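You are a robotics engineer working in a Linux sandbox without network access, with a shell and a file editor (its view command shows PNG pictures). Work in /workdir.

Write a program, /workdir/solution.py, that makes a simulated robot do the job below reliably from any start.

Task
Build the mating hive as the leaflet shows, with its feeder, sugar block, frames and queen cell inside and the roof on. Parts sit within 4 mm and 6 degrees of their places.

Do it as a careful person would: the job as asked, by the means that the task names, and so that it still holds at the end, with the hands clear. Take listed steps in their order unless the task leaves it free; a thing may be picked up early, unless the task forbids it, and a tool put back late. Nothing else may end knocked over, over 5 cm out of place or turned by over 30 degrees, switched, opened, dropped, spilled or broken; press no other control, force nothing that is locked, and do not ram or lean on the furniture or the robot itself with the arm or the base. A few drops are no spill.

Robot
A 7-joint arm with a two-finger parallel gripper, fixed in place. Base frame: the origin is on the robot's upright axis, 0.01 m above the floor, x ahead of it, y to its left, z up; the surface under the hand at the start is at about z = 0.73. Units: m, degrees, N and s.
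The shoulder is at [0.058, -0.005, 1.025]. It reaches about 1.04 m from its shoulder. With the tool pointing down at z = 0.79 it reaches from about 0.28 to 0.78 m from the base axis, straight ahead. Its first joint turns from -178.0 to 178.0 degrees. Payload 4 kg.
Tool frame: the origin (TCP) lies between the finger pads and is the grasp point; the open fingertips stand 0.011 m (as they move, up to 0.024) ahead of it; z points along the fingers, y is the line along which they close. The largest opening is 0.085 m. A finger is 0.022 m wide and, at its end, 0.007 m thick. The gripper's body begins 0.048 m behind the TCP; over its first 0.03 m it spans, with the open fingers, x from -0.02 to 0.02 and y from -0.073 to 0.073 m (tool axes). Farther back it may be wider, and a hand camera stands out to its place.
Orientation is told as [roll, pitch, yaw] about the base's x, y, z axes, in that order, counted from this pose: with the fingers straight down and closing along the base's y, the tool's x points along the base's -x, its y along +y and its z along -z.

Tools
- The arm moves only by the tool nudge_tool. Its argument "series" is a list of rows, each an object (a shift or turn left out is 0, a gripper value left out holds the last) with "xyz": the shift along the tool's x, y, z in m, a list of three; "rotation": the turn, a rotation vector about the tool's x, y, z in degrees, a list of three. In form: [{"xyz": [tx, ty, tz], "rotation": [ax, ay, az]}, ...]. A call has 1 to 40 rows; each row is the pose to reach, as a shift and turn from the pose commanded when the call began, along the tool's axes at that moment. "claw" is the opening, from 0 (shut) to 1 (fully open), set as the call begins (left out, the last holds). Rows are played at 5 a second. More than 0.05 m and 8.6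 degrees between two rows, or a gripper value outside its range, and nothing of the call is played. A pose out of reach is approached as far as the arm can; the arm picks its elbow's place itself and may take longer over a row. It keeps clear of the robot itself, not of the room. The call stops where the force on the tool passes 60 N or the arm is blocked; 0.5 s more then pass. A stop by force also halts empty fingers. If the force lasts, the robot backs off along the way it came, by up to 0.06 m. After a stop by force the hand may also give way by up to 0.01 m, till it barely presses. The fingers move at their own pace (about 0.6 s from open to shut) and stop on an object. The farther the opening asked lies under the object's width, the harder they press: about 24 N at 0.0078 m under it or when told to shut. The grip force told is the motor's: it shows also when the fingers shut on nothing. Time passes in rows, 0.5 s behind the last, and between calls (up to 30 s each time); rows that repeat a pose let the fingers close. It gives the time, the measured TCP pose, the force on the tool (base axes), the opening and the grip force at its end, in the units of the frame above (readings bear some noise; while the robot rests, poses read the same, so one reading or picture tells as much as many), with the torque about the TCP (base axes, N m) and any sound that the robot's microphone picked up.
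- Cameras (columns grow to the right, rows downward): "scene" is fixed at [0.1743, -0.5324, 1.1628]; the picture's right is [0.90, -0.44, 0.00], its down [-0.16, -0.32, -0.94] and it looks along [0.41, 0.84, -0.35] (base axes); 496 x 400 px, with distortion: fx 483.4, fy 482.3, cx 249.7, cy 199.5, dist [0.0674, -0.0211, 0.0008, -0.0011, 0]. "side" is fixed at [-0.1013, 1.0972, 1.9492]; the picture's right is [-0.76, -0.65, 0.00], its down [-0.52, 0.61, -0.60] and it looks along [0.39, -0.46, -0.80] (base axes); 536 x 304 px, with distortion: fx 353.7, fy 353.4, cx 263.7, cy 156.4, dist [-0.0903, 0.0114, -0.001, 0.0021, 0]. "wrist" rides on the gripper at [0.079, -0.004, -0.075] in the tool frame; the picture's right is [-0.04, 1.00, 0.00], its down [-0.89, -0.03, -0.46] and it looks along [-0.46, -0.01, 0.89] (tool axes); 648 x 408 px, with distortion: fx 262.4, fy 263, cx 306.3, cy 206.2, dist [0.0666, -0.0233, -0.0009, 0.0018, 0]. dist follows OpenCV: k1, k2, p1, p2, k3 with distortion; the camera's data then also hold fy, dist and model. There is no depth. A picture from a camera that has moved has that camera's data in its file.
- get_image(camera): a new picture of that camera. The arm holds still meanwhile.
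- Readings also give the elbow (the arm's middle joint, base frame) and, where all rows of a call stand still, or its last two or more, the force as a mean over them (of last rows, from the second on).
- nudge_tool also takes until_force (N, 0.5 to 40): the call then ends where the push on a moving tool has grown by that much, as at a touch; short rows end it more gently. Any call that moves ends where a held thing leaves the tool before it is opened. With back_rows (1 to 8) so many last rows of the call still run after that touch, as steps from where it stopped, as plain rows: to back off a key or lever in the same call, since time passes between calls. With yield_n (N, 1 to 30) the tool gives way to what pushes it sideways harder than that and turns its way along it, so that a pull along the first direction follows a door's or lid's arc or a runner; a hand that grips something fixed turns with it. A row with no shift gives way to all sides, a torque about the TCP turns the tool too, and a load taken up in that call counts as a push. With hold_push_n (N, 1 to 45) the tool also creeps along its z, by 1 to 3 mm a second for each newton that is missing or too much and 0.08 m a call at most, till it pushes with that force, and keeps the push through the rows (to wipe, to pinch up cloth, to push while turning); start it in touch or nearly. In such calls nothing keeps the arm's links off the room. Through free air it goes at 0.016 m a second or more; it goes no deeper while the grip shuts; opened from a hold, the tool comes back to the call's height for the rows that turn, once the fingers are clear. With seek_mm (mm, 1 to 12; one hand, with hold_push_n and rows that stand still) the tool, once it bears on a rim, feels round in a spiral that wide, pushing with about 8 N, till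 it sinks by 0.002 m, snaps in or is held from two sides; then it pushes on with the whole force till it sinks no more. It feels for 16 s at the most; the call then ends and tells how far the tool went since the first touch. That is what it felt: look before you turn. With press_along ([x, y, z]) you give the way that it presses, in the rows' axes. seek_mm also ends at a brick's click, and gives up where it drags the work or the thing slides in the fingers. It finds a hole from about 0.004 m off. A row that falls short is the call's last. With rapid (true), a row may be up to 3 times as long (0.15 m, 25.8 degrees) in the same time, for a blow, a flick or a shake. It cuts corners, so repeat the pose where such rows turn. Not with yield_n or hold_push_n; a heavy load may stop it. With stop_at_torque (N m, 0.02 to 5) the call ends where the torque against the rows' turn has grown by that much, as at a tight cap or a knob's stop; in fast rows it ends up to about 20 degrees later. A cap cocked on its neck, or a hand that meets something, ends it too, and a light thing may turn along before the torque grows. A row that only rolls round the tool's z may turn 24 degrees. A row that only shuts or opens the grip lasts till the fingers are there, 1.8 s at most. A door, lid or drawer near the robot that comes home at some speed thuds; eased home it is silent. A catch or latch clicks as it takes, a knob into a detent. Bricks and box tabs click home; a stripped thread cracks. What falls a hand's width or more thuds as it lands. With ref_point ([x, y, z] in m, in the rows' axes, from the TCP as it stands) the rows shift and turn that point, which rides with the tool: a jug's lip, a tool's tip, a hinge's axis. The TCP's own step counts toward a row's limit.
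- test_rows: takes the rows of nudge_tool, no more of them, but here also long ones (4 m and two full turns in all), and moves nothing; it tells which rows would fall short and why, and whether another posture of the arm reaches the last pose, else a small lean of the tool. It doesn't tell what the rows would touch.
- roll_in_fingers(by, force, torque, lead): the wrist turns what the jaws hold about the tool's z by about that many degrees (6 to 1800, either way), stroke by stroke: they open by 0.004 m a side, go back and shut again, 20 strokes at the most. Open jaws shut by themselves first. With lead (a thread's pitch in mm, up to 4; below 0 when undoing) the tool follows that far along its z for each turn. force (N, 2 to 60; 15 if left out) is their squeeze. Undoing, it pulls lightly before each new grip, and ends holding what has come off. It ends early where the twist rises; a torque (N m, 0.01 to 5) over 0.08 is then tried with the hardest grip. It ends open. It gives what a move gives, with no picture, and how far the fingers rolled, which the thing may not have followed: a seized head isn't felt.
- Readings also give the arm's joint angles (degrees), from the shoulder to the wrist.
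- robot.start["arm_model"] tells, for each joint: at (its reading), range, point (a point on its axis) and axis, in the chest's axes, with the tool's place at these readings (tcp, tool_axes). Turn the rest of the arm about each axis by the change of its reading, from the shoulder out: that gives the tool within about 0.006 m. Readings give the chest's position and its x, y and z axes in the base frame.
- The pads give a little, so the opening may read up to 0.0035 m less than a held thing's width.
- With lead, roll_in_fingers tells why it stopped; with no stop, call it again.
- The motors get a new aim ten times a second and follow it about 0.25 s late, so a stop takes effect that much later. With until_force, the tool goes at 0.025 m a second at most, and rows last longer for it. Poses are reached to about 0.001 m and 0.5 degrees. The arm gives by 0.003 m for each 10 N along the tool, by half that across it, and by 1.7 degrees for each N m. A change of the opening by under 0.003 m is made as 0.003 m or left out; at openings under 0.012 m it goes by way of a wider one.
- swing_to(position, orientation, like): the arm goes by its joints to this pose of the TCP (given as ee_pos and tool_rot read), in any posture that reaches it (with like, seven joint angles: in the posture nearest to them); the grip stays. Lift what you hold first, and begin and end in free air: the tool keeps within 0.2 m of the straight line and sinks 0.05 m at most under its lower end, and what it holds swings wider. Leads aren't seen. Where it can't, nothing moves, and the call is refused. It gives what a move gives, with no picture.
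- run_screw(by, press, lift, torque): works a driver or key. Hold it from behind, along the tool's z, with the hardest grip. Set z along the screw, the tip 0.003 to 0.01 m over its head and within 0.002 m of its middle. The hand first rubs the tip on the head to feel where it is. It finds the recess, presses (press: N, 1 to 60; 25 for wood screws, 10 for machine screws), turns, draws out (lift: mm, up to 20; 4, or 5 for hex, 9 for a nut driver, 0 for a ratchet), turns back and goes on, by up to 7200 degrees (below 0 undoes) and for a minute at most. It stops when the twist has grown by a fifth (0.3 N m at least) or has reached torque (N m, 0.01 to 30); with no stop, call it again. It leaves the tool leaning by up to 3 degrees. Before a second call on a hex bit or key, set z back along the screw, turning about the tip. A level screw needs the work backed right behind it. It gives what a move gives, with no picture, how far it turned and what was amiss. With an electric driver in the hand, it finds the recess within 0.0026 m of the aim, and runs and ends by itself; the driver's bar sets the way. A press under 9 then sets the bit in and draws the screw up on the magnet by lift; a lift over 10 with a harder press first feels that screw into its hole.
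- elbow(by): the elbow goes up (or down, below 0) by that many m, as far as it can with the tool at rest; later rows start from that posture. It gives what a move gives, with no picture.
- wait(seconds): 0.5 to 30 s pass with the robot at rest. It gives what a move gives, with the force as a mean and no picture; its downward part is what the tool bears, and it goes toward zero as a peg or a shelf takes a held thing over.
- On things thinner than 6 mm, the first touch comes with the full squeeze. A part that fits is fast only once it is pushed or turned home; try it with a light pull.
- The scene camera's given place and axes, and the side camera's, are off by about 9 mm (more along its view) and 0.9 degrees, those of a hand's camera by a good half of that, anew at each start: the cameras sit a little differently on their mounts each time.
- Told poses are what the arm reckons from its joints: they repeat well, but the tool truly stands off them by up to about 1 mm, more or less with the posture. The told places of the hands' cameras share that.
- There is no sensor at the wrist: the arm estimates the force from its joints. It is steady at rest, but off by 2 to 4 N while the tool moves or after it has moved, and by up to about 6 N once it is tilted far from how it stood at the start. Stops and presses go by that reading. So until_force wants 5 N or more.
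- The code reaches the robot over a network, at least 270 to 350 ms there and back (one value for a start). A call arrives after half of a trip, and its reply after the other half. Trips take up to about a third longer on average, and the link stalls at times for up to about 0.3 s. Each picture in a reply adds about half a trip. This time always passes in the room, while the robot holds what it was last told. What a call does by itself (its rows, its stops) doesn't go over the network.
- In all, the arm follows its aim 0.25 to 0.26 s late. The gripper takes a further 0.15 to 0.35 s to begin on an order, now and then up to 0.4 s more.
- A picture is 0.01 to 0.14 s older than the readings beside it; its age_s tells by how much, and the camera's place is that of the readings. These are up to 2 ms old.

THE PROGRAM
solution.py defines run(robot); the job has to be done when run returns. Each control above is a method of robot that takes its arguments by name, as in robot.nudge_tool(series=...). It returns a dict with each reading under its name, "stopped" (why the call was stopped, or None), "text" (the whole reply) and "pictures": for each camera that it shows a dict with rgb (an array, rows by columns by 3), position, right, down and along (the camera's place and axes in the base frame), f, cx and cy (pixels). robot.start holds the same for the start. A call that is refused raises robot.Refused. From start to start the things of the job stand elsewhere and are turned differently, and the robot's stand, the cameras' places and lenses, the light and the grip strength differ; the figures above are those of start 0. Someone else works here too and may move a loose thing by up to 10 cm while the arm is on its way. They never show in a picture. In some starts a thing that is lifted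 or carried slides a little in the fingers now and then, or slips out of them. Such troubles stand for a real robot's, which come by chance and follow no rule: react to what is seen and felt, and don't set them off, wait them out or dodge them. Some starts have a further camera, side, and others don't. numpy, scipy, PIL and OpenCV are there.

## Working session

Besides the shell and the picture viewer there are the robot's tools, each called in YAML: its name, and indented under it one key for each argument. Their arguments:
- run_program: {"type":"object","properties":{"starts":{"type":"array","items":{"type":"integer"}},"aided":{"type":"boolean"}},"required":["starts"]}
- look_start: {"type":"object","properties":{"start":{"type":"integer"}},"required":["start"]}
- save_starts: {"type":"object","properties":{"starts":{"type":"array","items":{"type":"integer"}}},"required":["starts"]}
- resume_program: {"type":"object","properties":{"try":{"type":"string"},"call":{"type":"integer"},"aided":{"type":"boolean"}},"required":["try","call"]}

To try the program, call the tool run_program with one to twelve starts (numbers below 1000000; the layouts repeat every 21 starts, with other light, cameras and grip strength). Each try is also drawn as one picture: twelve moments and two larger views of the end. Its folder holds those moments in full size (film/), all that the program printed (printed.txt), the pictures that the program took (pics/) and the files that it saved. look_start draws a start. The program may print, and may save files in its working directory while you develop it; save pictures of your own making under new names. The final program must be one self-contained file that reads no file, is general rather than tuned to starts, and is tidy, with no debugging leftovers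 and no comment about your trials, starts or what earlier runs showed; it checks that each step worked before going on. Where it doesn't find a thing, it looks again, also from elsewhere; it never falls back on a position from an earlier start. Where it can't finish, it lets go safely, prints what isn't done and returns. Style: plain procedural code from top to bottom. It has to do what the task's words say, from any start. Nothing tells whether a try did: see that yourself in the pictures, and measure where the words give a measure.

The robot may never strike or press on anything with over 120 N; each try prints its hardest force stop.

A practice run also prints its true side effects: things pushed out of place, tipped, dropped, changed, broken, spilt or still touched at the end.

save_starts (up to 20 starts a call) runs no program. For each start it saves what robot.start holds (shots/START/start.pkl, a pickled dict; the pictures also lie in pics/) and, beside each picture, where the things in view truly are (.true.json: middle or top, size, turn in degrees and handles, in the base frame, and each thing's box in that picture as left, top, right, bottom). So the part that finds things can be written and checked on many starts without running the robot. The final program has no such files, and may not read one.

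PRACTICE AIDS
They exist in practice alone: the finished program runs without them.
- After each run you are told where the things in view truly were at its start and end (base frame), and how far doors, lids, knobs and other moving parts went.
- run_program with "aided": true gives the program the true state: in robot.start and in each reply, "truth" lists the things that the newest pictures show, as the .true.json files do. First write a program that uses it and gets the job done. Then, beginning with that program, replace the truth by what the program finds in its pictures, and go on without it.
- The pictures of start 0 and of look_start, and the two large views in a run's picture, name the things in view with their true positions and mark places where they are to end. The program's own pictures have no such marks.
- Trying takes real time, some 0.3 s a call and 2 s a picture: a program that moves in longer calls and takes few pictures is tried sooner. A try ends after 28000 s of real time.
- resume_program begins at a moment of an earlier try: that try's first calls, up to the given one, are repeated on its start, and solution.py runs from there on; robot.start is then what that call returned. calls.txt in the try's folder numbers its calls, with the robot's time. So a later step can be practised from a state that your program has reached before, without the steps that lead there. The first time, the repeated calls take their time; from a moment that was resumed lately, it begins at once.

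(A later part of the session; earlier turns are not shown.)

```bash
cd /workdir && cat src/a_geom.py src/b_models.py src/d_motion.py
```

```text
import functools
import itertools
import re

import cv2
import numpy as np
from scipy.spatial import ConvexHull, cKDTree
from scipy.spatial.transform import Rotation

MM = 0.001
DEG = np.pi / 180
UP = np.array([0.0, 0.0, 1.0])
FINGERS_DOWN = np.diag([-1.0, 1.0, -1.0])


# ---------------------------------------------------------------- poses (4 x 4 matrices)

def pose(position=(0, 0, 0), axes=np.eye(3)):
    T = np.eye(4)
    T[:3, :3], T[:3, 3] = axes, position
    return T


def spin(vector):
    return cv2.Rodrigues(np.array(vector, float))[0]


def turn_of(axes):
    return Rotation.from_matrix(axes[:3, :3]).as_rotvec()


def upright(position, yaw=0.0):
    return pose(position, spin([0, 0, yaw]))


def yaw_of(T):
    return np.arctan2(T[1, 0] - T[0, 1], T[0, 0] + T[1, 1])


def inv(T):
    return pose(-T[:3, :3].T @ T[:3, 3], T[:3, :3].T)


def put(T, points):
    return points @ T[:3, :3].T + T[:3, 3]


def shifted(T, by):
    return pose(T[:3, 3] + by, T[:3, :3])


def raised(T, by):
    return shifted(T, UP * by)


def nudged(T, step):
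    """T shifted by step[:3] and turned about its own origin by step[3:], in its parent's axes."""
    return pose(T[:3, 3] + step[:3], spin(step[3:]) @ T[:3, :3])


def gap(A, B):
    """The step that nudges A onto B."""
    return np.r_[B[:3, 3] - A[:3, 3], turn_of(B[:3, :3] @ A[:3, :3].T)]


def size(v):
    return np.linalg.norm(v, axis=-1)


def unit(v):
    return v / np.maximum(size(v), 1e-12)[..., None]


def dot(a, b):
    return np.sum(a * b, -1)


def grid(*axes):
    return np.stack(np.meshgrid(*axes, indexing="ij"), -1).reshape(-1, len(axes))


# ---------------------------------------------------------------- the shapes of the things (mm)

def block(x0, x1, y0, y1, z0, z1, colour=None, corner=0.0, rim=None, hole=False):
    """A box whose upright edges are rounded by `corner` and whose level edges by `rim`."""
    low, high = np.sort(np.array([[x0, y0, z0], [x1, y1, z1]]) * MM, axis=0)
    return dict(middle=(low + high) / 2, half=(high - low) / 2, colour=colour, hole=hole,
                corner=corner * MM, rim=(corner if rim is None else rim) * MM)


def slab(x, y, z0, z1, *rest, **more):
    return block(-x, x, -y, y, z0, z1, *rest, **more)


def disc(radius, z0, z1, colour=None, rim=0.0, x=0.0, hole=False):
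    return block(x - radius, x + radius, -radius, radius, z0, z1, colour, radius, rim, hole)


NOTCHES = [(-74.8, 9.7), (-38.8, 9.7), (-2.9, 9.7), (28.0, 6.7)]
TEETH = [-95.25] + [x + side * half for x, half in NOTCHES for side in (-1, 1)] + [95.25]
POST = [(110, 115.9, 44, 71, 122), (88.8, 110, 65.1, 71, 122),
        (95.8, 110, 50.9, 65.1, 116), (88.8, 99.7, 44, 54.8, 116)]
RAILS = [(100, 7.4), (60, 3.3), (20, 7.4), (-20, 5.9), (-60, 7.4), (-100, 5.9)]
SHAPES = {
    "floor": [block(-149.5, 118, -73, 73, 0, 16, "brown", 1.7),
              block(-148, -117.5, -40, 40, 16, 16.2, "blue"),
              block(46.6, 51.5, -36, 36, 16, 22.4, "wood")]
             + [block(a * x0, a * x1, b * y0, b * y1, 16, z, "wood", 0.3)
                for x0, x1, y0, y1, z in POST for a in (1, -1) for b in (1, -1)],
    "stand": [slab(122.3, 125, 0, 8, "brown", 1.0)]
             + [block(x + s * g, x + s * (g + 6.5), -93.5, -6.5, 8, 29.5, "brown")
                for x, g in RAILS for s in (1, -1)]
             + [block(-70, 70, y + s * 5.9, y + s * 12.4, 8, 29.5, "brown")
                for y in (60, 105) for s in (1, -1)],
    "leaflet": [block(-210, 210, -148.5, 0, -3, 0, "white"), block(-210, 210, 0, 148.5, -3, 0)],
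    "plug block": [slab(42, 22, 0, 34, "wood")],
    "feeder": [slab(23.6, 42.6, 0, 58, "orange", 5.1, 2.3),
               slab(20.7, 39.7, 3, 58, "orange", 2.0, 0.0, hole=True)],
    "sugar block": [slab(18.5, 36, 0, 72, "white", 4.5)],
    "end wall": [slab(4.6, 50.3, 0, 100, "white", 0.9)],
    "entrance wall": [slab(4.6, 50.3, 0, 100, "blue", 0.9)],
    "side wall": [slab(95.25, 4.7, 0, 90, "green", 1.3)]
                 + [block(x0, x1, -4.7, 4.7, 90, 100, "green", 1.3)
                    for x0, x1 in zip(TEETH[::2], TEETH[1::2])],
    "frame": [slab(9.1, 64.5, 77.9, 87.6, "wood", 1.1), slab(3, 47.8, 5.7, 77.9), slab(6.3, 47.8, 0, 5.7, "wood")]
             + [block(-6.3, 6.3, s * 47.8, s * 53.5, 0, 77.9, "wood") for s in (1, -1)],
    "excluder": [slab(6.2, 64.5, 77.9, 87.6, "red", 1.1), slab(2.2, 53.3, 0, 77.9, "red")],
    "cover": [slab(109.1, 64.1, 0, 6, "wood", 0.45), slab(25.1, 7.8, 6, 22, "wood", 2.5),
              disc(7.2, 0, 6, "wood", x=-57.2, hole=True), disc(13.1, 0, 6, "wood", x=71.8, hole=True)],
    "bung": [disc(16.9, 5.6, 20, "brick", 0.8), disc(12, 0, 5.6)],
    "queen cell": [disc(10.5, 27.5, 42, "yellow", 0.8), disc(6.2, 19, 27.5, "yellow"), disc(4.5, 0, 19)],
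    "roof": [slab(124.2, 79.4, 0, 41, "grey", 2.1), slab(39.3, 10, 41, 65, "wood", 3)],
}
SLOTS = {"side wall": [(0, 60), (0, 105)], "end wall": [(-100, -50), (-20, -50)], "excluder": [(60, -50)],
         "entrance wall": [(-100, -50), (-20, -50)], "frame": [(-60, -50), (20, -50), (100, -50)]}
ROUND = ("bung", "queen cell")
ONE_WAY = ("floor", "hive", "stand", "full stand", "leaflet", "side wall", "cover")
TOPPLED = {"side wall": [(90, 0), (-90, 0)]}  # turns about x and y, degrees
TOPPLED |= dict.fromkeys(("feeder", "sugar block"), [(0, 90), (90, 0), (180, 0), (0, -90), (-90, 0)])
TOPPLED |= dict.fromkeys(ROUND, [(0, 90), (180, 0)])
TOPPLED |= dict.fromkeys(("end wall", "entrance wall", "frame", "excluder"), [(0, 90), (0, -90)])


def set_at(kind, position, **changes):
    """The blocks of a thing that stands at this position in the axes of another."""
    return [dict(b, middle=b["middle"] + position, **changes) for b in SHAPES[kind]]


def slots_for(kind):
    return [np.array([x, y, 8]) * MM for x, y in SLOTS.get(kind, [])]


SHAPES["full stand"] = (
    SHAPES["stand"] + [b for slot in slots_for("end wall") for b in set_at("end wall", slot, colour=None)]
    + [b for kind in ("frame", "excluder", "side wall") for slot in slots_for(kind) for b in set_at(kind, slot)])


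def fingertip(width):
    """How far the fingertips stand ahead of the TCP at this opening."""
    return np.sqrt(0.0575 ** 2 - (width / 2 - 0.0057) ** 2) - 0.033


def hand_shape(width):
    """The hand in the tool's axes; the last three blocks are the wrist and the camera."""
    h, t = width / 2 / MM, fingertip(width) / MM
    finger = [(11, h, h + 7.5, t - 16, t), (11, h, h + 12, t - 38, t - 16),
              (14, h + 1, h + 18, t - 46, t - 32), (19.5, h + 1, h + 31, t - 58, t - 42),
              (19.5, 6, max(h + 31, 64), -96, t - 58)]
    return ([block(-x, x, s * y0, s * y1, z0, z1) for x, y0, y1, z0, z1 in finger for s in (1, -1)]
            + [slab(20, 45, -100, -62), slab(38, 38, -150, -85), block(-60, -35, -20, 20, -128, -82),
               block(-46, 90, -48, 48, -320, -145), block(35, 70, -10, 10, -135, -95),
               block(65, 112, -27, 27, -120, -72)])


def solid(shape):
    return [b for b in shape if not b["hole"]]


def boxes(shape, T):
    """The blocks of a shape at pose T, one to a row: middle, half size and axes."""
    rows = np.array([np.r_[b["middle"], b["half"], T[:3, :3].T.ravel()] for b in solid(shape)])
    rows[:, :3] = put(T, rows[:, :3])
    return rows


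def corners(rows):
    signs = grid(*[[-1, 1]] * 3)
    return (rows[:, None, :3] + (signs * rows[:, None, 3:6]) @ rows[:, 6:].reshape(-1, 3, 3)).reshape(-1, 3)


def extent(kind, T=np.eye(4)):
    """The corners of the blocks of a thing at pose T."""
    return corners(boxes(SHAPES[kind], T))


def middle_of(kind, T=np.eye(4)):
    return put(T, (extent(kind).min(0) + extent(kind).max(0)) / 2)


def grounded(kind, T, z=0.0):
    """T, raised or lowered until the thing's lowest corner is at height z."""
    return raised(T, z - extent(kind, T)[:, 2].min())


def rests(kind):
    """The ways that a thing can lie on a level surface, upright first."""
    turns = [(60 if kind == "leaflet" else 0, 0)] + TOPPLED.get(kind, [])
    return [grounded(kind, pose(axes=spin([x * DEG, y * DEG, 0]))) for x, y in turns]


def clearance(first, second, enough=0.02):
    """The least distance between two sets of boxes (by separating axes), up to `enough`."""
    spans = [dot(np.abs(r[:, 6:].reshape(-1, 3, 3)).swapaxes(1, 2), r[:, None, 3:6]) for r in (first, second)]
    apart = np.abs(first[:, None, :3] - second[:, :3]) - spans[0][:, None] - spans[1]
    i, j = np.nonzero(apart.max(-1) < enough)
    if not len(i):
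        return enough
    a, b = first[i, 6:].reshape(-1, 3, 3), second[j, 6:].reshape(-1, 3, 3)
    axes = np.concatenate([a, b, unit(np.cross(a[:, :, None], b[:, None])).reshape(-1, 9, 3)], 1)
    room = (np.abs(dot(axes, (first[i, :3] - second[j, :3])[:, None]))
            - dot(np.abs(axes @ a.swapaxes(1, 2)), first[i, None, 3:6])
            - dot(np.abs(axes @ b.swapaxes(1, 2)), second[j, None, 3:6]))
    return min(enough, np.where(size(axes) > 0.5, room, -1).max(1).min())


# ---------------------------------------------------------------- what is known

NOW = {}  # the arm, the camera's mount, the table's height, the thing in the hand
THINGS = []  # each with its kind and pose; "seat" in the floor's axes once built in, "grip" in the tool's while held


class Trouble(Exception):
    """A step didn't work out."""


def all_of(kind):
    return [thing for thing in THINGS if thing["kind"] == kind]


def all_but(*some):
    return [thing for thing in THINGS if not any(thing is one for one in some)]


def boxes_of(things):
    """The boxes that the hand has to keep clear of: the table and these things."""
    rows = [boxes([slab(3000, 3000, -50, 0)], pose(UP * NOW["table"]))]
    for thing in things:
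        rows.append(boxes(SHAPES[thing["kind"]], thing["pose"]))
        if thing["kind"] == "leaflet":
            rows[-1][:, 3:6] += 0.012
    return np.concatenate(rows)


def moved_boxes(rows, T):
    return np.c_[put(T, rows[:, :3]), rows[:, 3:6], (rows[:, 6:].reshape(-1, 3) @ T[:3, :3].T).reshape(-1, 9)]


def carried(width, kind=None, grip=None):
    """The boxes of the hand and of what it holds, in the tool's axes."""
    return np.concatenate([boxes(hand_shape(width), np.eye(4))] + ([boxes(SHAPES[kind], grip)] if kind else []))


def load():
    held = NOW["held"]
    return carried(NOW["width"], held["kind"], held["grip"]) if held else carried(NOW["width"])


def room_along(way, rows, obstacles):
    return min(clearance(moved_boxes(rows, T), obstacles) for T in way)


# ---------------------------------------------------------------- ways of the arm

SHOULDER = np.array([0.06, 0.0, 1.025])
UPPER_ARM, FOREARM, HAND = 0.4208, 0.3143, 0.3095
FULL_OPENING = 0.085
HEADROOM = 0.025


def posture(T):
    """With the elbow up: the distance from shoulder to wrist, the wrist's bend and roll, and the elbow's sway."""
    fingers = T[..., :3, 2]
    reach = T[..., :3, 3] - HAND * fingers - SHOULDER
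    stretch, ahead, aside = size(reach), unit(reach), unit(np.cross(UP, reach))
    level = np.clip((stretch ** 2 + FOREARM ** 2 - UPPER_ARM ** 2) / (2 * stretch * FOREARM), -1, 1)[..., None]
    forearm = ahead * level + np.cross(aside, ahead) * np.sqrt(1 - level ** 2)
    under = np.cross(aside, forearm)
    straight = np.maximum(0.3 - dot(fingers, under), 0)
    hinge = np.cross(forearm, fingers + straight[..., None] * under)
    return (stretch, np.arccos(np.clip(dot(forearm, fingers), -1, 1)),
            np.arctan2(dot(hinge, T[..., :3, 0]), -dot(hinge, T[..., :3, 1])),
            straight * (0.5 + 2 * np.abs(dot(fingers, aside))))


def strain(T):
    """0 where the arm is at ease with this tool pose, above 1 where it can't take it."""
    stretch, bend, roll, sway = posture(T)
    return np.max([sway, (stretch - 0.68) / 0.042, (0.42 - stretch) / 0.1, (bend / DEG - 100) / 16,
                   (np.abs(roll) / DEG - 135) / 33], axis=0)


def polar(T):
    """A tool pose as bearing, radius, height, lean (about two axes) and roll; at roll 0 the camera is outward."""
    out = T[:2, 3] - SHOULDER[:2]
    bearing = np.arctan2(out[1], out[0])
    axes = spin([0, 0, -bearing]) @ T[:3, :3]
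    lean = unit(np.cross(axes[:, 2], UP)) * np.arccos(np.clip(-axes[2, 2], -1, 1))
    roll = yaw_of(spin(-lean) @ axes @ FINGERS_DOWN) % (2 * np.pi) - np.pi
    return np.r_[bearing, size(out), T[2, 3], lean[:2], roll]


def from_polar(bearing, radius, height, sway=0.0, lean=0.0, roll=0.0):
    return pose([SHOULDER[0] + radius * np.cos(bearing), SHOULDER[1] + radius * np.sin(bearing), height],
                spin([0, 0, bearing]) @ spin([sway, lean, 0]) @ spin([0, 0, roll + np.pi]) @ FINGERS_DOWN)


def eased(T):
    """T, leaning in or out about the TCP by as little as the arm needs to take it."""
    if strain(T) < 0.95:
        return T
    angles, across = np.arange(-50, 51), unit(np.cross(UP, T[:3, 3] - SHOULDER))
    options = np.tile(T, (len(angles), 1, 1))
    options[:, :3, :3] = Rotation.from_rotvec(np.outer(angles * DEG, across)).as_matrix() @ T[:3, :3]
    return options[np.argmin(np.abs(angles) + 1000 * np.maximum(strain(options) - 0.95, 0))]


def depth_under(T, rows):
    """How far the lowest of these boxes hangs below the height at which things are carried."""
    return NOW["skyline"] + HEADROOM - put(T, corners(rows))[:, 2].min()


def way_out(T, rows, along=UP):
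    """The way from T in a straight line to the height at which things are carried."""
    way = [T]
    while (depth := depth_under(way[-1], rows)) > MM:
        way.append(eased(shifted(T, way[-1][:3, 3] - T[:3, 3] + along * min(depth / along[2], 0.02))))
    return way


def way_across(A, B, rows):
    """A way round the robot from A to B, above the things on the table; None if there is none."""
    first, last, obstacles = polar(A), polar(B), boxes_of(all_but(NOW["held"]))
    height, ends = max(first[2], last[2]), [(first, posture(A)[2]), (last, posture(B)[2])]
    for end, wrist_roll in ends:
        end[5] += 2 * np.pi * round((wrist_roll - end[5]) / (2 * np.pi))
    detours = [[]] + [[np.r_[end[0], radius, height + rise, 0, 0, wrist_roll] for end, wrist_roll in ends]
                      for radius, rise in ((0.52, 0.0), (0.45, 0.1))]
    least = min(0.015, room_along([A, B], rows, obstacles) - 3 * MM)
    for detour in detours:
        stops, way = [first] + detour + [last], []
        for a, b in zip(stops, stops[1:]):
            count = 1 + int(np.max(np.abs(b - a) / [4 * DEG, 0.03, 0.03, 6 * DEG, 6 * DEG, 8 * DEG]))
            way += [from_polar(*between) for between in np.linspace(a, b, count + 1)[1:]]
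        way = [eased(raised(T, max(depth_under(T, rows), 0))) for T in way[:-1]] + [B]
        steady = np.abs(np.diff(posture(np.array([A] + way))[2])).max() < 1
        if steady and strain(np.array(way[:-1] or way)).max() < 1.1 and room_along(way, rows, obstacles) > least:
            return way
    return None


# ---------------------------------------------------------------- moving the arm

def note(reply):
    axes = Rotation.from_euler("xyz", reply["tool_rot"], degrees=True).as_matrix() @ FINGERS_DOWN
    NOW.update(tool=pose(reply["ee_pos"], axes), width=reply["gripper_width"], joints=reply["joint angles"],
               force=np.array(reply["wrist_force"]), stopped=reply["stopped"] or "")
    if NOW["held"]:
        NOW["held"]["pose"] = NOW["tool"] @ NOW["held"]["grip"]
    tops = [extent(t["kind"], t["pose"])[:, 2].max() for t in all_but(NOW["held"], *all_of("leaflet"))]
    NOW["skyline"] = max(tops + [NOW["table"] + 0.13])


def play(robot, poses, **options):
    """One call of the arm through these tool poses; keeps track of the pose that is commanded."""
    start = NOW["aim"]
    steps = [inv(start) @ T for T in poses]
    reply = robot.nudge_tool(series=[dict(xyz=T[:3, 3].tolist(), rotation=(turn_of(T) / DEG).tolist())
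                                     for T in steps], **options)
    note(reply)
    arrived = not NOW["stopped"] and "out of reach" not in reply["text"]
    NOW["aim"] = poses[-1] if arrived else NOW["tool"]
    if row := re.search(r"row (\d+).*row's line", NOW["stopped"]):
        A, B = ([start] + list(poses))[int(row[1]) - 1:][:2]
        way = gap(A, B)
        NOW["aim"] = shifted(A, unit(way[:3]) * dot(gap(A, NOW["tool"])[:3], unit(way[:3])))
    return arrived


def glide(robot, poses, pace=0.03, turn=6.0, **options):
    """Go through these tool poses, by `pace` metres and `turn` degrees a row at most; False if stopped."""
    poses = [NOW["aim"]] + list(poses)
    legs = [gap(A, B) for A, B in zip(poses, poses[1:])]
    marks = np.r_[0, np.cumsum([max(size(g[:3]) / pace, size(g[3:]) / DEG / turn, 1e-6) for g in legs])]
    calls = int(marks[-1] // 37) + 1
    for call in range(calls):
        length = marks[-1] / calls
        speeds = np.ones(int(np.ceil(length)))
        if pace > 0.005 and length > 2:
            speeds = np.r_[0.4, speeds[1:], 0.6, 0.25]
        rows = []
        for mark in length * (call + np.cumsum(speeds) / speeds.sum()):
            k = min(np.searchsorted(marks, mark), len(legs)) - 1
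            rows.append(nudged(poses[k], legs[k] * (mark - marks[k]) / (marks[k + 1] - marks[k])))
        if not play(robot, rows, **options):
            return False
    return True


def set_opening(robot, width):
    play(robot, [NOW["aim"]], claw=float(np.clip(width / FULL_OPENING, 0, 1)))


def move(robot, poses, **options):
    """Go through these tool poses in free air, where the pose that is measured tells the one commanded."""
    if not glide(robot, poses, **options):
        raise Trouble(NOW["stopped"] or "the arm fell short")
    miss = gap(NOW["aim"], NOW["tool"])
    NOW["aim"] = nudged(NOW["aim"], miss if size(miss[:3]) > 0.002 or size(miss[3:]) > DEG else miss / 5)


def feel(robot, poses, pace=0.004, force=8):
    """Go through these tool poses slowly; False if the hand met something."""
    return glide(robot, poses, pace, 2.0, until_force=force)


def rise(robot):
    """Go straight up to the height at which things are carried."""
    way = way_out(NOW["aim"], load())
    if len(way) > 1:
        move(robot, way[1:], pace=0.012, turn=3.0)


def travel(robot, T):
    """Go to a tool pose above the things on the table."""
    rise(robot)
    way = way_across(NOW["aim"], T, load())
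    if way is None:
        raise Trouble("no free way")
    move(robot, way, pace=0.035, turn=7.5)
    if abs(NOW["joints"][2]) > 30:
        note(robot.elbow(by=0.15))


def unwind(robot, T):
    """Take the plain posture, with the elbow up, at the tool pose T."""
    bearing, *_, roll = polar(T)
    turn = Rotation.from_matrix(T[:3, :3] @ FINGERS_DOWN).as_euler("xyz", degrees=True)
    note(robot.swing_to(position=T[:3, 3].tolist(), orientation=turn.tolist(),
                        like=[bearing / DEG, 20, 0, 85, 0, 70, -roll / DEG]))
    NOW["aim"] = NOW["tool"] if NOW["stopped"] else T
```

```bash
cd /workdir && cat src/f_look.py src/h_job.py
```

```text
# ---------------------------------------------------------------- keeping track of the things

RESTING = spread(0.01, 0.001, 0.15, 4)
SEATED = spread(0.003, 0.0007, 0.3, 2)
ROUGH = spread(0.01, 0.008, 1, 3)
FREE = spread(0.01, 0.01, 8, 8)


def model_of(thing):
    """The shape by which a thing is recognised, and the things that it stands for."""
    if thing["kind"] == "floor":
        return "hive", [thing] + [t for t in THINGS if "seat" in t]
    return thing["kind"], [thing]


def update_hive():
    """The hive's shape is the floor's with those of the parts built in so far."""
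    SHAPES["hive"] = SHAPES["floor"] + [b for t in THINGS if "seat" in t for b in set_at(t["kind"], t["seat"][:3, 3])]
    OUTLINES.pop("hive", None)


def relocate(thing, T):
    """Note a new pose for a thing, and for those that stand on it."""
    riders = [t for t in all_but(thing, NOW["held"]) if "seat" in t and thing["kind"] == "floor"
              or t["kind"] in GRIPS and origin_of(t)["base"] is thing]
    for rider in riders:
        rider["pose"] = T @ inv(thing["pose"]) @ rider["pose"]
    thing["pose"] = T


def measure(views, thing, T, within, doubt):
    name, group = model_of(thing)
    return fit(views, name, T, all_but(*group), level_spans(name, within), doubt)


def measure_freely(views, thing, T):
    """Fit a thing that may stand higher or lower than at T, or lean."""
    name, group = model_of(thing)
    for spans in (np.diag([0, 0, 0.012, 12 * DEG, 12 * DEG, 0])[2:5], np.eye(6)[:3] * 0.008, level_spans(name, 0.003)):
        result = fit(views, name, T, all_but(*group), spans, FREE)
        T = result["pose"]
    return result


def both_ways(thing, T):
    """T, and T turned end for end if the thing looks nearly the same that way."""
    return [T] + [T @ upright((0, 0, 0), np.pi)] * (thing["kind"] in ("side wall", "cover"))


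def merit(result):
    """How well a fit bears out that the thing is there."""
    return result["support"] * (0.4 + 0.6 * result["paint"]) * result["expected"] / (result["expected"] + 8)


def evidence(result):
    """Like the merit, but more in favour of a fit that accounts for many edges."""
    return merit(result) * result["expected"] ** 0.25


def convincing(result):
    return result["expected"] > 5 and result["support"] > 0.45 and result["support"] + 0.3 * result["paint"] > 0.65


def fit_grip(view, name, T, fingers, sure, spans):
    """Fit the held part; `sure` and `spans` (mm, degrees) tell how it may shift and turn in the axes of `fingers`."""
    axes, units = fingers[:3, :3], np.repeat([MM, DEG], 3)
    lever = np.block([[axes, np.cross(axes.T, T[:3, 3] - fingers[:3, 3]).T], [np.zeros((3, 3)), axes]])
    steps = np.diag(spans * units)[np.argsort(spans)[3:]]
    return fit([view], name, T, [], steps @ lever.T, lever @ np.diag((sure * units) ** 2) @ lever.T)


def learn_grip(view, T):
    """Note that the held part is at T, and just where the view shows its edges, to see later if it slides."""
    held = NOW["held"]
    s = sight(view, held["kind"], T, [])
    miss, rates = misses(s, s["pixels"]), dot(s["rates"].swapaxes(1, 2), s["normal"][:, None])[:, :3]
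    edges = {name: values[s["index"]] for name, values in outline(held["kind"]).items()}
    edges["point"] = edges["point"] + (miss / dot(rates, rates))[:, None] * rates @ T[:3, :3]
    found, across = np.abs(miss) < 2.5, np.abs(s["normal"][:, 1]) > 0.8
    copies = found * np.where(across, np.clip(found.sum() // (2 * (found & across).sum() + 1), 1, 6), 1)
    SHAPES["held"] = SHAPES[held["kind"]]
    OUTLINES["held"] = {name: np.repeat(values, copies, axis=0) for name, values in edges.items()}
    held["pose"], held["grip"] = T, inv(tool_of(view)) @ T
    held["first grip"], held["touched"] = held["grip"], False
    held["plumb"] = pose(axes=spin([0, np.arctan2(*-tool_of(view)[2, [0, 2]]), 0]))


def measure_grip(view):
    """See how the held part sits between the fingers: as before, slid down, or turned between the pads."""
    held, tool = NOW["held"], tool_of(view)
    T, plumb, twist = tool @ held["first grip"], tool @ held["plumb"], held["width"] / 0.025
    changes = [(0.0, [0.3, 0.5, 0.3, 0.2, 0.1, 0.25], [0, 0, 0, 0, 0, 0]),
               (4 * MM, [0.4, 0.5, 2.5, 0.2, 0.2, 0.25], [0, 0, 7, 0, 0, 0]),
               (2 * MM, [0.8, 0.5, 4, twist, 4, 0.5], [0, 0, 10, 2 * twist, 16, 0])]
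    results = [fit_grip(view, "held", shifted(T, down * plumb[:3, 2]), plumb, *rest) for down, *rest in changes]
    best = np.argmax(np.array([r["sharp"] for r in results]) - [0, 0.07, 0.13 if held["touched"] else 0.22])
    held["grip"] = inv(tool) @ results[best]["pose"]
    held["pose"] = NOW["tool"] @ held["grip"]
    trace("grip", results, best)
    if best:
        held["first grip"] = held["grip"]


def look(robot):
    NOW["view"] = make_view(robot.get_image(camera="wrist")["pictures"]["wrist"], NOW["width"])
    if NOW["held"]:
        measure_grip(NOW["view"])
    return NOW["view"]


def blur_from(T, thing):
    """How unsure a thing's position would be after a look from the tool pose T."""
    name, group = model_of(thing)
    s = sight(dict(NOW["view"], told=T @ NOW["mount"], width=NOW["width"]), name, thing["pose"], all_but(*group))
    rates = dot(s["rates"].swapaxes(1, 2), s["normal"][:, None])
    doubt = np.linalg.inv(rates.T @ (rates * 0.1 * s["weight"][:, None]) + np.linalg.inv(spread(0.01, 0.001, 0.2, 3)))
    return np.sqrt(doubt[0, 0] + doubt[1, 1] + doubt[5, 5] * 0.01 * (name not in ROUND))


def lookouts(thing, T):
    """Tool poses near T from which the camera sees a thing well, the best first."""
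    rows, obstacles = load(), boxes_of(all_but(NOW["held"]))
    offsets = [np.zeros(3)] + [spin([0, 0, k * np.pi / 4]) @ [far, 0, up] for k in range(8)
                               for far, up in ((0.06, 0.0), (0.13, 0.03), (0.22, 0.05))]
    options = [(eased(shifted(T, offset)), size(offset)) for offset in offsets]
    options = [(blur_from(P, thing) * (1 + 4 * far), P) for P, far in options if strain(P) < 1
               and depth_under(P, rows) < 0.012 and room_along([P], rows, obstacles) > 0.015]
    return [P for _, P in sorted(options, key=lambda option: option[0])]


def near(A, B, shift, turn=360):
    step = gap(A, B)
    return size(step[:3]) < shift and size(step[3:]) < turn * DEG


def confirm(robot, thing, T):
    """Look at a thing from near the tool pose T, and seek it if it isn't there; False if it had moved."""
    before, shown = thing["pose"], False
    for lookout in lookouts(thing, T)[:2]:
        travel(robot, lookout)
        views = [look(robot)]
        results = [measure(views, thing, guess, 0.008, RESTING) for guess in both_ways(thing, before)]
        if merit(results[0]) < 0.7 and thing["kind"] != "floor":
            results += sweep(views, thing, [before], 0.12, RESTING)
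        result = max(results, key=lambda r: merit(r) + 0.03 * (r is results[0]))
        trace("confirm", thing, result)
        shown = shown or result["expected"] > 40
        if convincing(result):
            relocate(thing, result["pose"])
            break
    else:
        if shown or not NOW["held"]:
            seek(robot, thing)
    return near(before, thing["pose"], 0.012, 360 if symmetries(thing["kind"], thing["pose"]) > 2 else 10)


def track(view, thing):
    """Correct a thing's pose a little by a close view; False if the view shows that it isn't there."""
    result = measure([view], thing, thing["pose"], 0.002, spread(0.0015, 0.0007, 0.12, 0.8))
    trace("track", thing, result)
    if convincing(result):
        relocate(thing, result["pose"])
    return result["expected"] < 30 or result["support"] > 0.3


def guide_offset(view, kind):
    """How far the parts that take up this kind of part stand off their own places."""
    offsets = [np.zeros(3)]
    for guide in all_of(GUIDES.get(kind)):
        result = measure([view], guide, guide["pose"], 0.001, spread(0.0006, 0.0003, 0.05, 0.3))
        trace("guide", guide, result)
        if convincing(result):
            offsets.append(gap(guide["pose"], result["pose"])[:3] * [1, 1, 0])
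    return np.mean(offsets[1:] or offsets, axis=0)


# ---------------------------------------------------------------- taking and placing a part

SQUEEZE = 8 * MM
PROBES = [spin([0, 0, 2.4 * k]) @ [0.4 * MM * k ** 0.5, 0, 0] for k in range(12)]  # a spiral of aims, try by try
SETTLES = {"end wall": 12, "entrance wall": 12, "side wall": 12, "sugar block": 12,  # mm from which a part that is
           "frame": 6, "excluder": 6, "bung": 6.2, "queen cell": 6, "roof": 7}  # let go can only end in its place

# A part comes down a little aside and atilt, and is laid against what guides it, one side after the other.
# Each row (mm): shift along it, shift outward, height over its gate, dip of one end, dip of the outer side.
WALL_ENTRY = [(-2, -2, 4, 0, 0), (-2, -2, -3.7, 0, 0), (-2, 1, -3.7, 0, 0), (-2, 1, -7, 4.5, 0),
              (1.3, 1, -7, 4.5, 0), (1.3, 1, -13, 2, 0), (0, 0, -20, 0, 0)]
LID_ENTRY = [(-2, -2, 9, 3, 3), (-2, -2, 2.5, 3, 3), (1.6, -2, 2.5, 3, 3), (1.6, -2, -0.3, 0, 2.7),
             (0, 1.6, -0.3, 0, 2.7), (0, 1.6, -3.5, 0, 0), (0, 0, -4.5, 0, 0)]
ENTRIES = {"end wall": WALL_ENTRY, "entrance wall": WALL_ENTRY, "side wall": WALL_ENTRY, "cover": LID_ENTRY,
           "roof": np.array(LID_ENTRY) * [-2, -2, 1.3, 1.3, 1.3],
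           "feeder": [(0, 1, 4, 0, 0), (0, 1, -3.5, 0, 0), (0, 0, -4, 0, 0)]}


def entry(kind, place):
    """The poses, in its place's axes, by which a part enters that place."""
    seat, straight = place["seat"], [(0, 0, 4, 0, 0), (0, 0, max(-12, 1 - place["gate"] / MM), 0, 0)]
    rows = ENTRIES.get(kind, straight) if place["base"] and place["base"]["kind"] == "floor" else straight
    out = unit(seat[:3, 3] * [1, 1, 0] + [0, 1e-6, 0])
    along = np.cross(out, UP)
    length, width = (extent(kind, pose(axes=seat[:3, :3])) @ np.c_[along, out]).max(0)
    return [inv(seat) @ nudged(seat, np.r_[a * along + b * out + (place["gate"] + height) * UP,
                                           np.cross(UP, along * end / length + out * side / width)])
            for a, b, height, end, side in np.array(rows) * MM]


def holding():
    """Whether the part is still between the fingers."""
    held = NOW["held"]
    return held is not None and held["width"] - NOW["width"] < min(0.003, held["width"] / 2)


def let_go(robot):
    NOW["held"] = None
    set_opening(robot, NOW["width"] + 2 * RELEASE)


def take(robot, thing, grasp):
    """Close the fingers on a thing."""
    opening, seen = grasp["width"] + 2 * grasp["play"], all_of("floor")[0] if "seat" in thing else thing
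    rise(robot)
    set_opening(robot, opening)
    if not (confirm(robot, seen, approach(thing["pose"] @ grasp["tool"], opening)[0]) and review(robot, thing["pose"])):
        raise Trouble("something had been moved")
    way = approach(thing["pose"] @ grasp["tool"], opening)
    above = [T for T in way if T[2, 3] > extent(thing["kind"], thing["pose"])[:, 2].max() + 0.035] or way[:1]
    travel(robot, way[0])
    if not (feel(robot, above) and track(look(robot), seen)):
        raise Trouble(f"the way to the {thing['kind']} isn't as it was")
    tool = thing["pose"] @ grasp["tool"]
    if feel(robot, [shifted(tool, -tool[:3, 2] * size(gap(tool, above[-1])[:3])), tool], 0.003):
        set_opening(robot, grasp["width"] - SQUEEZE)
        trace("closed", thing, grasp)
        if -min(0.004, grasp["width"] / 2) < NOW["width"] - grasp["width"] < 0.003:
            return
        set_opening(robot, opening)
    move(robot, [above[-1]], pace=0.008)
    seen["lost"] = True
    thing.setdefault("failed", []).append((grasp["width"], grasp["play"]))
    raise Trouble(f"the fingers didn't get hold of the {thing['kind']}")


def pick(robot, thing, grasp):
    """Take a part, see how it sits between the fingers and lift it."""
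    take(robot, thing, grasp)
    centred, view = inv(grasp["tool"]), look(robot)
    grip = nudged(centred, gap(centred, inv(NOW["tool"]) @ thing["pose"]) * [1, 0, 1, 0, 1, 0])
    result = fit_grip(view, thing["kind"], NOW["tool"] @ grip, NOW["tool"], [0.5, 0.5, 0.3, 0.2, 0.1, 0.25], np.eye(6)[0])
    trace("gripped", thing, result)
    if result["expected"] > 20 and result["support"] < 0.25:
        let_go(robot)
        thing["lost"] = True
        raise Trouble(f"the {thing['kind']} doesn't sit right between the fingers")
    thing["origin"], thing["width"], NOW["held"] = origin_of(thing), NOW["width"], thing
    learn_grip(view, result["pose"])
    rise(robot)


def levelled(T):
    """The pose of a thing that stands squarely on the table under T."""
    return upright(np.r_[T[:2, 3], NOW["table"]], yaw_of(T))


def slide_hive(robot, plan):
    """Draw the hive over the table by one of its posts or parts, in one smooth stroke so that it doesn't judder."""
    floor = all_of("floor")[0]
    take(robot, plan["thing"], plan["grasp"])
    grip = inv(NOW["aim"]) @ floor["pose"]
    glide(robot, [T @ inv(plan["way"][0]) @ NOW["aim"] for T in plan["way"][1:]], pace=0.012)
    relocate(floor, levelled(NOW["tool"] @ grip))
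    let_go(robot)


def inspect(robot, place):
    """Look at the held part and at what it is to go into; False if that isn't there."""
    if not holding():
        raise Trouble(f"the {NOW['held']['kind']} slipped out")
    view = look(robot)
    return not place["base"] or track(view, place["base"])


def standing_out(thing, T):
    """How far a thing's highest corner stands above where it would be at the pose T."""
    return (extent(thing["kind"], thing["pose"]) - extent(thing["kind"], T))[:, 2].max()


def over(place):
    """The way of the hand that brings the held part down to just over its place."""
    return way_out(raised(pose_of(place), place["gate"] + HOVER) @ inv(NOW["held"]["grip"]), load())[::-1]


def line_up(robot, place):
    """Bring the held part just over its place; gives the pose to aim at, or None if it doesn't get there."""
    travel(robot, over(place)[0])
    if not feel(robot, over(place)):
        return None
    for _ in range(4):
        if not inspect(robot, place):
            return None
        target = pose_of(place)
        if place["base"] and place["base"]["kind"] == "floor":
            target = shifted(target, guide_offset(NOW["view"], NOW["held"]["kind"]))
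        tool = raised(target, place["gate"] + HOVER) @ inv(NOW["held"]["grip"])
        trace("aim", NOW["held"], gap(NOW["aim"], tool))
        if near(NOW["aim"], tool, 0.0025, 1):
            break
        feel(robot, [tool])
    return shifted(target, -0.6 * gap(NOW["aim"], NOW["tool"])[:3] * [1, 1, 0])


def thread_in(robot, way):
    """Feel along these tool poses; where a guide stops the hand sideways, go on from there."""
    short = np.zeros(3)
    for T in way:
        sideways = abs(gap(NOW["aim"], T)[2]) < 0.5 * MM
        if not feel(robot, [shifted(T, short)], 0.0015, 7):
            trace("met", sideways, gap(T, NOW["aim"])[:3] * 1e3, NOW["force"])
            if not sideways:
                return
            short = gap(T, NOW["aim"])[:3] * [1, 1, 0]


def lower_in(robot, place, probe):
    """Lower the held part into its place, aiming aside by `probe`; if it catches, lift it out and give False."""
    held, target = NOW["held"], line_up(robot, place)
    if target is None:
        return False
    target, held["touched"] = target @ pose(probe), True
    way = [target @ T for T in entry(held["kind"], place)]
    thread_in(robot, [T @ inv(held["grip"]) for T in way])
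    there = inspect(robot, place)
    trace("lowered", held, place, standing_out(held, pose_of(place)), not NOW["stopped"])
    if there and standing_out(held, way[-1]) < 0.004:
        feel(robot, [raised(target, -0.002) @ inv(held["grip"])], 0.003 if place["gate"] > 0.03 else 0.0015, 7)
        there = inspect(robot, place)
        trace("lowered", held, place, standing_out(held, pose_of(place)), not NOW["stopped"])
    left = standing_out(held, pose_of(place))
    if there and left < (SETTLES.get(held["kind"], 3.5) if place["base"] else 8) * MM:
        return True
    move(robot, [raised(NOW["aim"], max(place["gate"] - left, 0) + HOVER)], pace=0.004)
    return False


def best_place(places):
    """Of these places, one where the held part is easily put with the grip it has."""
    held, found = NOW["held"], []
    grasp, obstacles = dict(tool=inv(held["grip"]), width=held["width"]), boxes_of(all_but(held))
    costs = [effort(pose_of(p) @ grasp["tool"], p["gate"], 1.1) + p.get("crowding", 0) for p in places]
    for k in np.argsort(costs):
        if costs[k] == np.inf or len(found) == 12:
            break
        if (cost := costs[k] + place_cost(held, pose_of(places[k]), grasp, obstacles, -MM)) < np.inf:
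            found.append((cost, k))
    if not found:
        raise Trouble(f"the {held['kind']} can't be placed with this grip")
    return places[min(found)[1]]


def put_down(robot, places):
    """Bring the held part to the best of these places and let go of it there."""
    held = NOW["held"]
    for probe in PROBES if held["kind"] in ROUND else PROBES[::2]:
        rise(robot)
        place = best_place(places)
        if (not place["base"] or confirm(robot, place["base"], over(place)[0])) and lower_in(robot, place, probe):
            let_go(robot)
            held["pose"] = pose_of(place)
            return
        places = [p for p in places if p["base"] or not near(pose_of(p), pose_of(place), 0.06)] or places
    raise Trouble(f"the {held['kind']} doesn't go in")


def free_hand(robot):
    """Put back what the hand still holds, or note that it has slipped out; then lift the hand."""
    held = NOW["held"]
    if holding():
        put_down(robot, [held.pop("origin")] if "origin" in held else parking_places(held))
    elif held:
        held["pose"], held["lost"], NOW["held"] = grounded(held["kind"], held["pose"], NOW["table"]), True, None
        set_opening(robot, held["width"] + 2 * RELEASE)
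    rise(robot)


def press_home(robot, kind, T):
    """Press with the shut fingers on the top of a part until it is at the pose T."""
    top = put(T, UP * extent(kind)[:, 2].max())
    tool = eased(from_polar(*polar(pose(top + 0.04 * UP))[:3]))
    tips = put(tool, corners(carried(0)[:2]))
    touch = shifted(tool, top - tips[tips[:, 2] < tips[:, 2].min() + MM].mean(0))
    set_opening(robot, 0)
    travel(robot, way_out(raised(touch, 0.015), load())[-1])
    for force in (30, 40):
        feel(robot, [raised(touch, 0.008)])
        feel(robot, [raised(touch, -0.028)], 0.001, force)
        trace("pressed", gap(touch, NOW["tool"])[:3] * 1e3, NOW["force"], NOW["stopped"][:30])
        left = gap(touch, NOW["tool"])[2]
        move(robot, [raised(touch, 0.015)], pace=0.004)
        if left < 1.5 * MM:
            break


# ---------------------------------------------------------------- the job

def sits_at(part, T):
    """Whether a part is down in the place T."""
    middle = pose(middle_of(part["kind"]))
    off = gap(middle, inv(T) @ part["pose"] @ middle)
    turn = off[3:5] if part["kind"] in ROUND else off[3:]
    return size(off[:3]) < 4 * MM and size(turn) < 6 * DEG and standing_out(part, T) < 3.2 * MM


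def check_hive(views):
    """Measure where the hive stands, and make sure that no part built in earlier has been knocked out of its place."""
    floor = all_of("floor")[0]
    hive = measure(views, floor, levelled(floor["pose"]), 0.004, spread(0.003, 0.0002, 0.02, 2))
    trace("examine", floor, hive)
    relocate(floor, levelled((hive if convincing(hive) and hive["expected"] > 80 else floor)["pose"]))
    for part in [t for t in THINGS if "seat" in t and "wall" not in t["kind"]]:
        result = dict(part, **measure(views, part, part["pose"], 0.003, SEATED))
        if result["expected"] > 50 and (result["support"] < 0.33 or standing_out(result, part["pose"]) > 3.5 * MM):
            trace("neighbour", part, result)
            del part["seat"], part["step"]
            update_hive()
            raise Trouble(f"the {part['kind']} seems to be out of its place")


def examine(robot, part, place):
    """Measure from two sides how a part sits in the hive; True if it is in this place."""
    views = look_around(robot, middle_of(part["kind"], part["pose"]), 0.24, 2)
    check_hive(views)
    seated, askew = measure(views, part, pose_of(place), 0.003, SEATED), measure_freely(views, part, pose_of(place))
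    trace("examine", dict(part, pose=pose_of(place)), seated, askew)
    result = askew if merit(askew) > merit(seated) + 0.12 else seated
    if convincing(result):
        part["pose"] = result["pose"]
    else:
        seek(robot, part)
    return sits_at(part, pose_of(place))


def built_in(robot, step):
    """Whether a part sits in this step's place; it then counts as a part of the hive."""
    for part in all_of(step[0]):
        place = min(hive_places(step), key=lambda p: size(gap(part["pose"], pose_of(p))))
        if "seat" not in part and near(part["pose"], pose_of(place), 0.009, 20):
            if step[0] == "bung":
                press_home(robot, "bung", pose_of(place))
            if examine(robot, part, place):
                part.update(step=step, seat=place["seat"], pose=pose_of(place))
                update_hive()
                trace("placed", part)
                return True
    return False


def work_on(robot, steps):
    """Make the next move for the first of these steps, unless it turns out to be done; False if there is no move."""
    step = steps[0]
    free_hand(robot)
    for thing in all_of("floor") + all_of(step[0]):
        if "lost" in thing:
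            seek(robot, thing)
    if built_in(robot, step):
        return True
    plan = next_move(steps)
    trace("plan", step, plan)
    if plan is None:
        for thing in all_of(step[0]):
            thing.update({} if "seat" in thing else dict(lost=True))
    elif "way" in plan:
        slide_hive(robot, plan)
    else:
        pick(robot, plan["thing"], plan["grasp"])
        put_down(robot, [plan["place"]] if plan["parking"] else hive_places(step))
    return plan is not None


def undone(steps):
    return [step for step in steps if not any(thing.get("step") == step for thing in THINGS)]


def build(robot):
    """Work through the leaflet's steps, with several tries at each."""
    order = steps_in_order()
    patience = dict.fromkeys(order, 18)
    while steps := undone(order):
        if patience[steps[0]] <= 0:
            raise Trouble(f"found no way to build in the {steps[0][0]}")
        try:
            patience[steps[0]] -= 1 if work_on(robot, steps) else 9
        except (Trouble, robot.Refused) as trouble:
            patience[steps[0]] -= 1
            print(f"{steps[0][0]}: {trouble}; trying again")


def leave(robot):
    """End with the hand empty and clear of everything."""
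    try:
        free_hand(robot)
    except (Trouble, robot.Refused):
        if holding():
            feel(robot, [raised(NOW["aim"], NOW["table"] - NOW["aim"][2, 3])])
            let_go(robot)
        glide(robot, way_out(NOW["aim"], load()), 0.012, 3.0)


def run(robot):
    THINGS.clear()
    NOW.update({"held": None, "eye fix": np.eye(4), "table": NOMINAL_TABLE})
    note(robot.start)
    NOW.update(aim=NOW["tool"], mount=inv(NOW["tool"]) @ camera_pose(robot.start["pictures"]["wrist"]))
    try:
        find_everything(robot)
        build(robot)
        print("The hive is built.")
    except (Trouble, robot.Refused) as trouble:
        print(f"Stopped: {trouble}. Not built in:", ", ".join(step[0] for step in undone(STEPS)))
    leave(robot)
```

```bash
cd /workdir && cat runs/025_start125/trace.txt | cut -c1-180 | head -30; cat runs/025_start125/calls.txt | sed -n '30,60p' | cut -c1-200
```

```text
  19   37.5  floor 0.89/462/0.92
  31   91.5 CAL 69 79 85 84 27 74 83 80 81 87 86 80 85 discord 0.6 [-2.3 -1.5  3.4  0.3  0.2 -0.2] z 0.7467
  31   91.5  guesses roof 0.95 0.12 0.12 0.11 0.10
  31   91.5  guesses cover 0.89 0.70 0.32 0.31 0.14
  31   91.5  guesses leaflet 0.82 0.48 0.47 0.43
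  31   91.5  guesses full stand 0.78 0.78 0.34 0.30
  31   91.5  guesses side wall 0.87 0.87 0.80 0.80 0.61
  31   91.5  guesses side wall 0.84 0.84 0.58 0.58 0.14
  31   91.5  guesses entrance wall 0.90 0.90 0.90 0.90 0.90
  31   91.5  guesses end wall 0.92 0.92 0.92 0.38 0.38
  31   91.5  guesses feeder 0.78 0.22 0.11 0.09
  31   91.5  guesses sugar block 0.94 0.94 0.20 0.16 0.06
  31   91.5  guesses plug block 0.88 0.87
  31   91.5  guesses bung 0.68 0.14 0.09
  31   91.5  guesses queen cell 0.68 0.25 0.10 0.04
  31   91.5 KNOWN 18 []
  31   91.5 PLAN ('feeder', 75.5, 0, 16) cost 0.0 width 47.2 tilt 0  q [   2.9   56.7   28.8   36.8    0.0   94.5 -140.2]
  35  132.4   confirm feeder 0.81/126/0.83 [-0.1  0.1 -0.2 -0.0  0.1 -0.0] pic 14
  38  139.8   track feeder 0.80/147/0.78 [-0.0 -0.1  0.1  0.1  0.0 -0.1] pic 15
  40  145.8  closed 46.8 of 47.2 F [-1.3  0.4  0.1]
  41  145.8   gripped feeder 0.80/125/0.78 [ 0.5  0.0 -0.1  0.1 -0.0 -0.1] pic 16
  42  148.7 !! nudge_tool stopped in row 8: the held thing left the tool; the commanded pose is now the measured one []
  42  148.7 PRINT feeder: stopped in row 8: the held thing left the tool; the commanded pose is now the measured one; trying again
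  43  150.2 !! nudge_tool None ['heard: thud']
  51  166.3  guesses feeder 0.29L 0.16L 0.13 0.13 0.04L
  67  211.7  guesses feeder 0.50L 0.16L 0.15 0.15 0.15L
  67  211.7 SOUGHT feeder 0.57/163/0.85 [ 275.4   66.8   33.5 -151.5   47.1   77.8] tilt 128 L true [(array([-1301.1,   -72.0,  -732.8]), 90)] pic 27
  67  211.7 PLAN ('feeder', 75.5, 0, 16) None q [-56.4  16.1   6.2  95.0  -2.3  58.8   3.0]
  75  260.1  guesses feeder 0.23L 0.14 0.04L 0.03
  91  305.9  guesses feeder 0.14 0.13L 0.13L 0.12 0.11L
30 91.5 s elbow
31 91.8 s get_image
32 123.5 s nudge_tool
33 131.1 s nudge_tool
34 132.4 s elbow
35 132.8 s get_image
36 135.0 s nudge_tool
37 139.8 s nudge_tool
38 140.2 s get_image
39 144.2 s nudge_tool
40 145.8 s nudge_tool
41 146.2 s get_image
42 148.7 s nudge_tool
43 150.2 s nudge_tool
44 152.2 s nudge_tool
45 154.9 s nudge_tool
46 156.8 s elbow
47 157.1 s get_image
48 163.0 s nudge_tool
49 163.4 s get_image
50 166.3 s nudge_tool
51 166.6 s get_image
52 187.7 s nudge_tool
53 188.0 s get_image
54 191.2 s nudge_tool
55 191.5 s get_image
56 194.6 s nudge_tool
57 195.0 s get_image
58 198.1 s nudge_tool
59 198.4 s get_image
60 201.5 s nudge_tool
```

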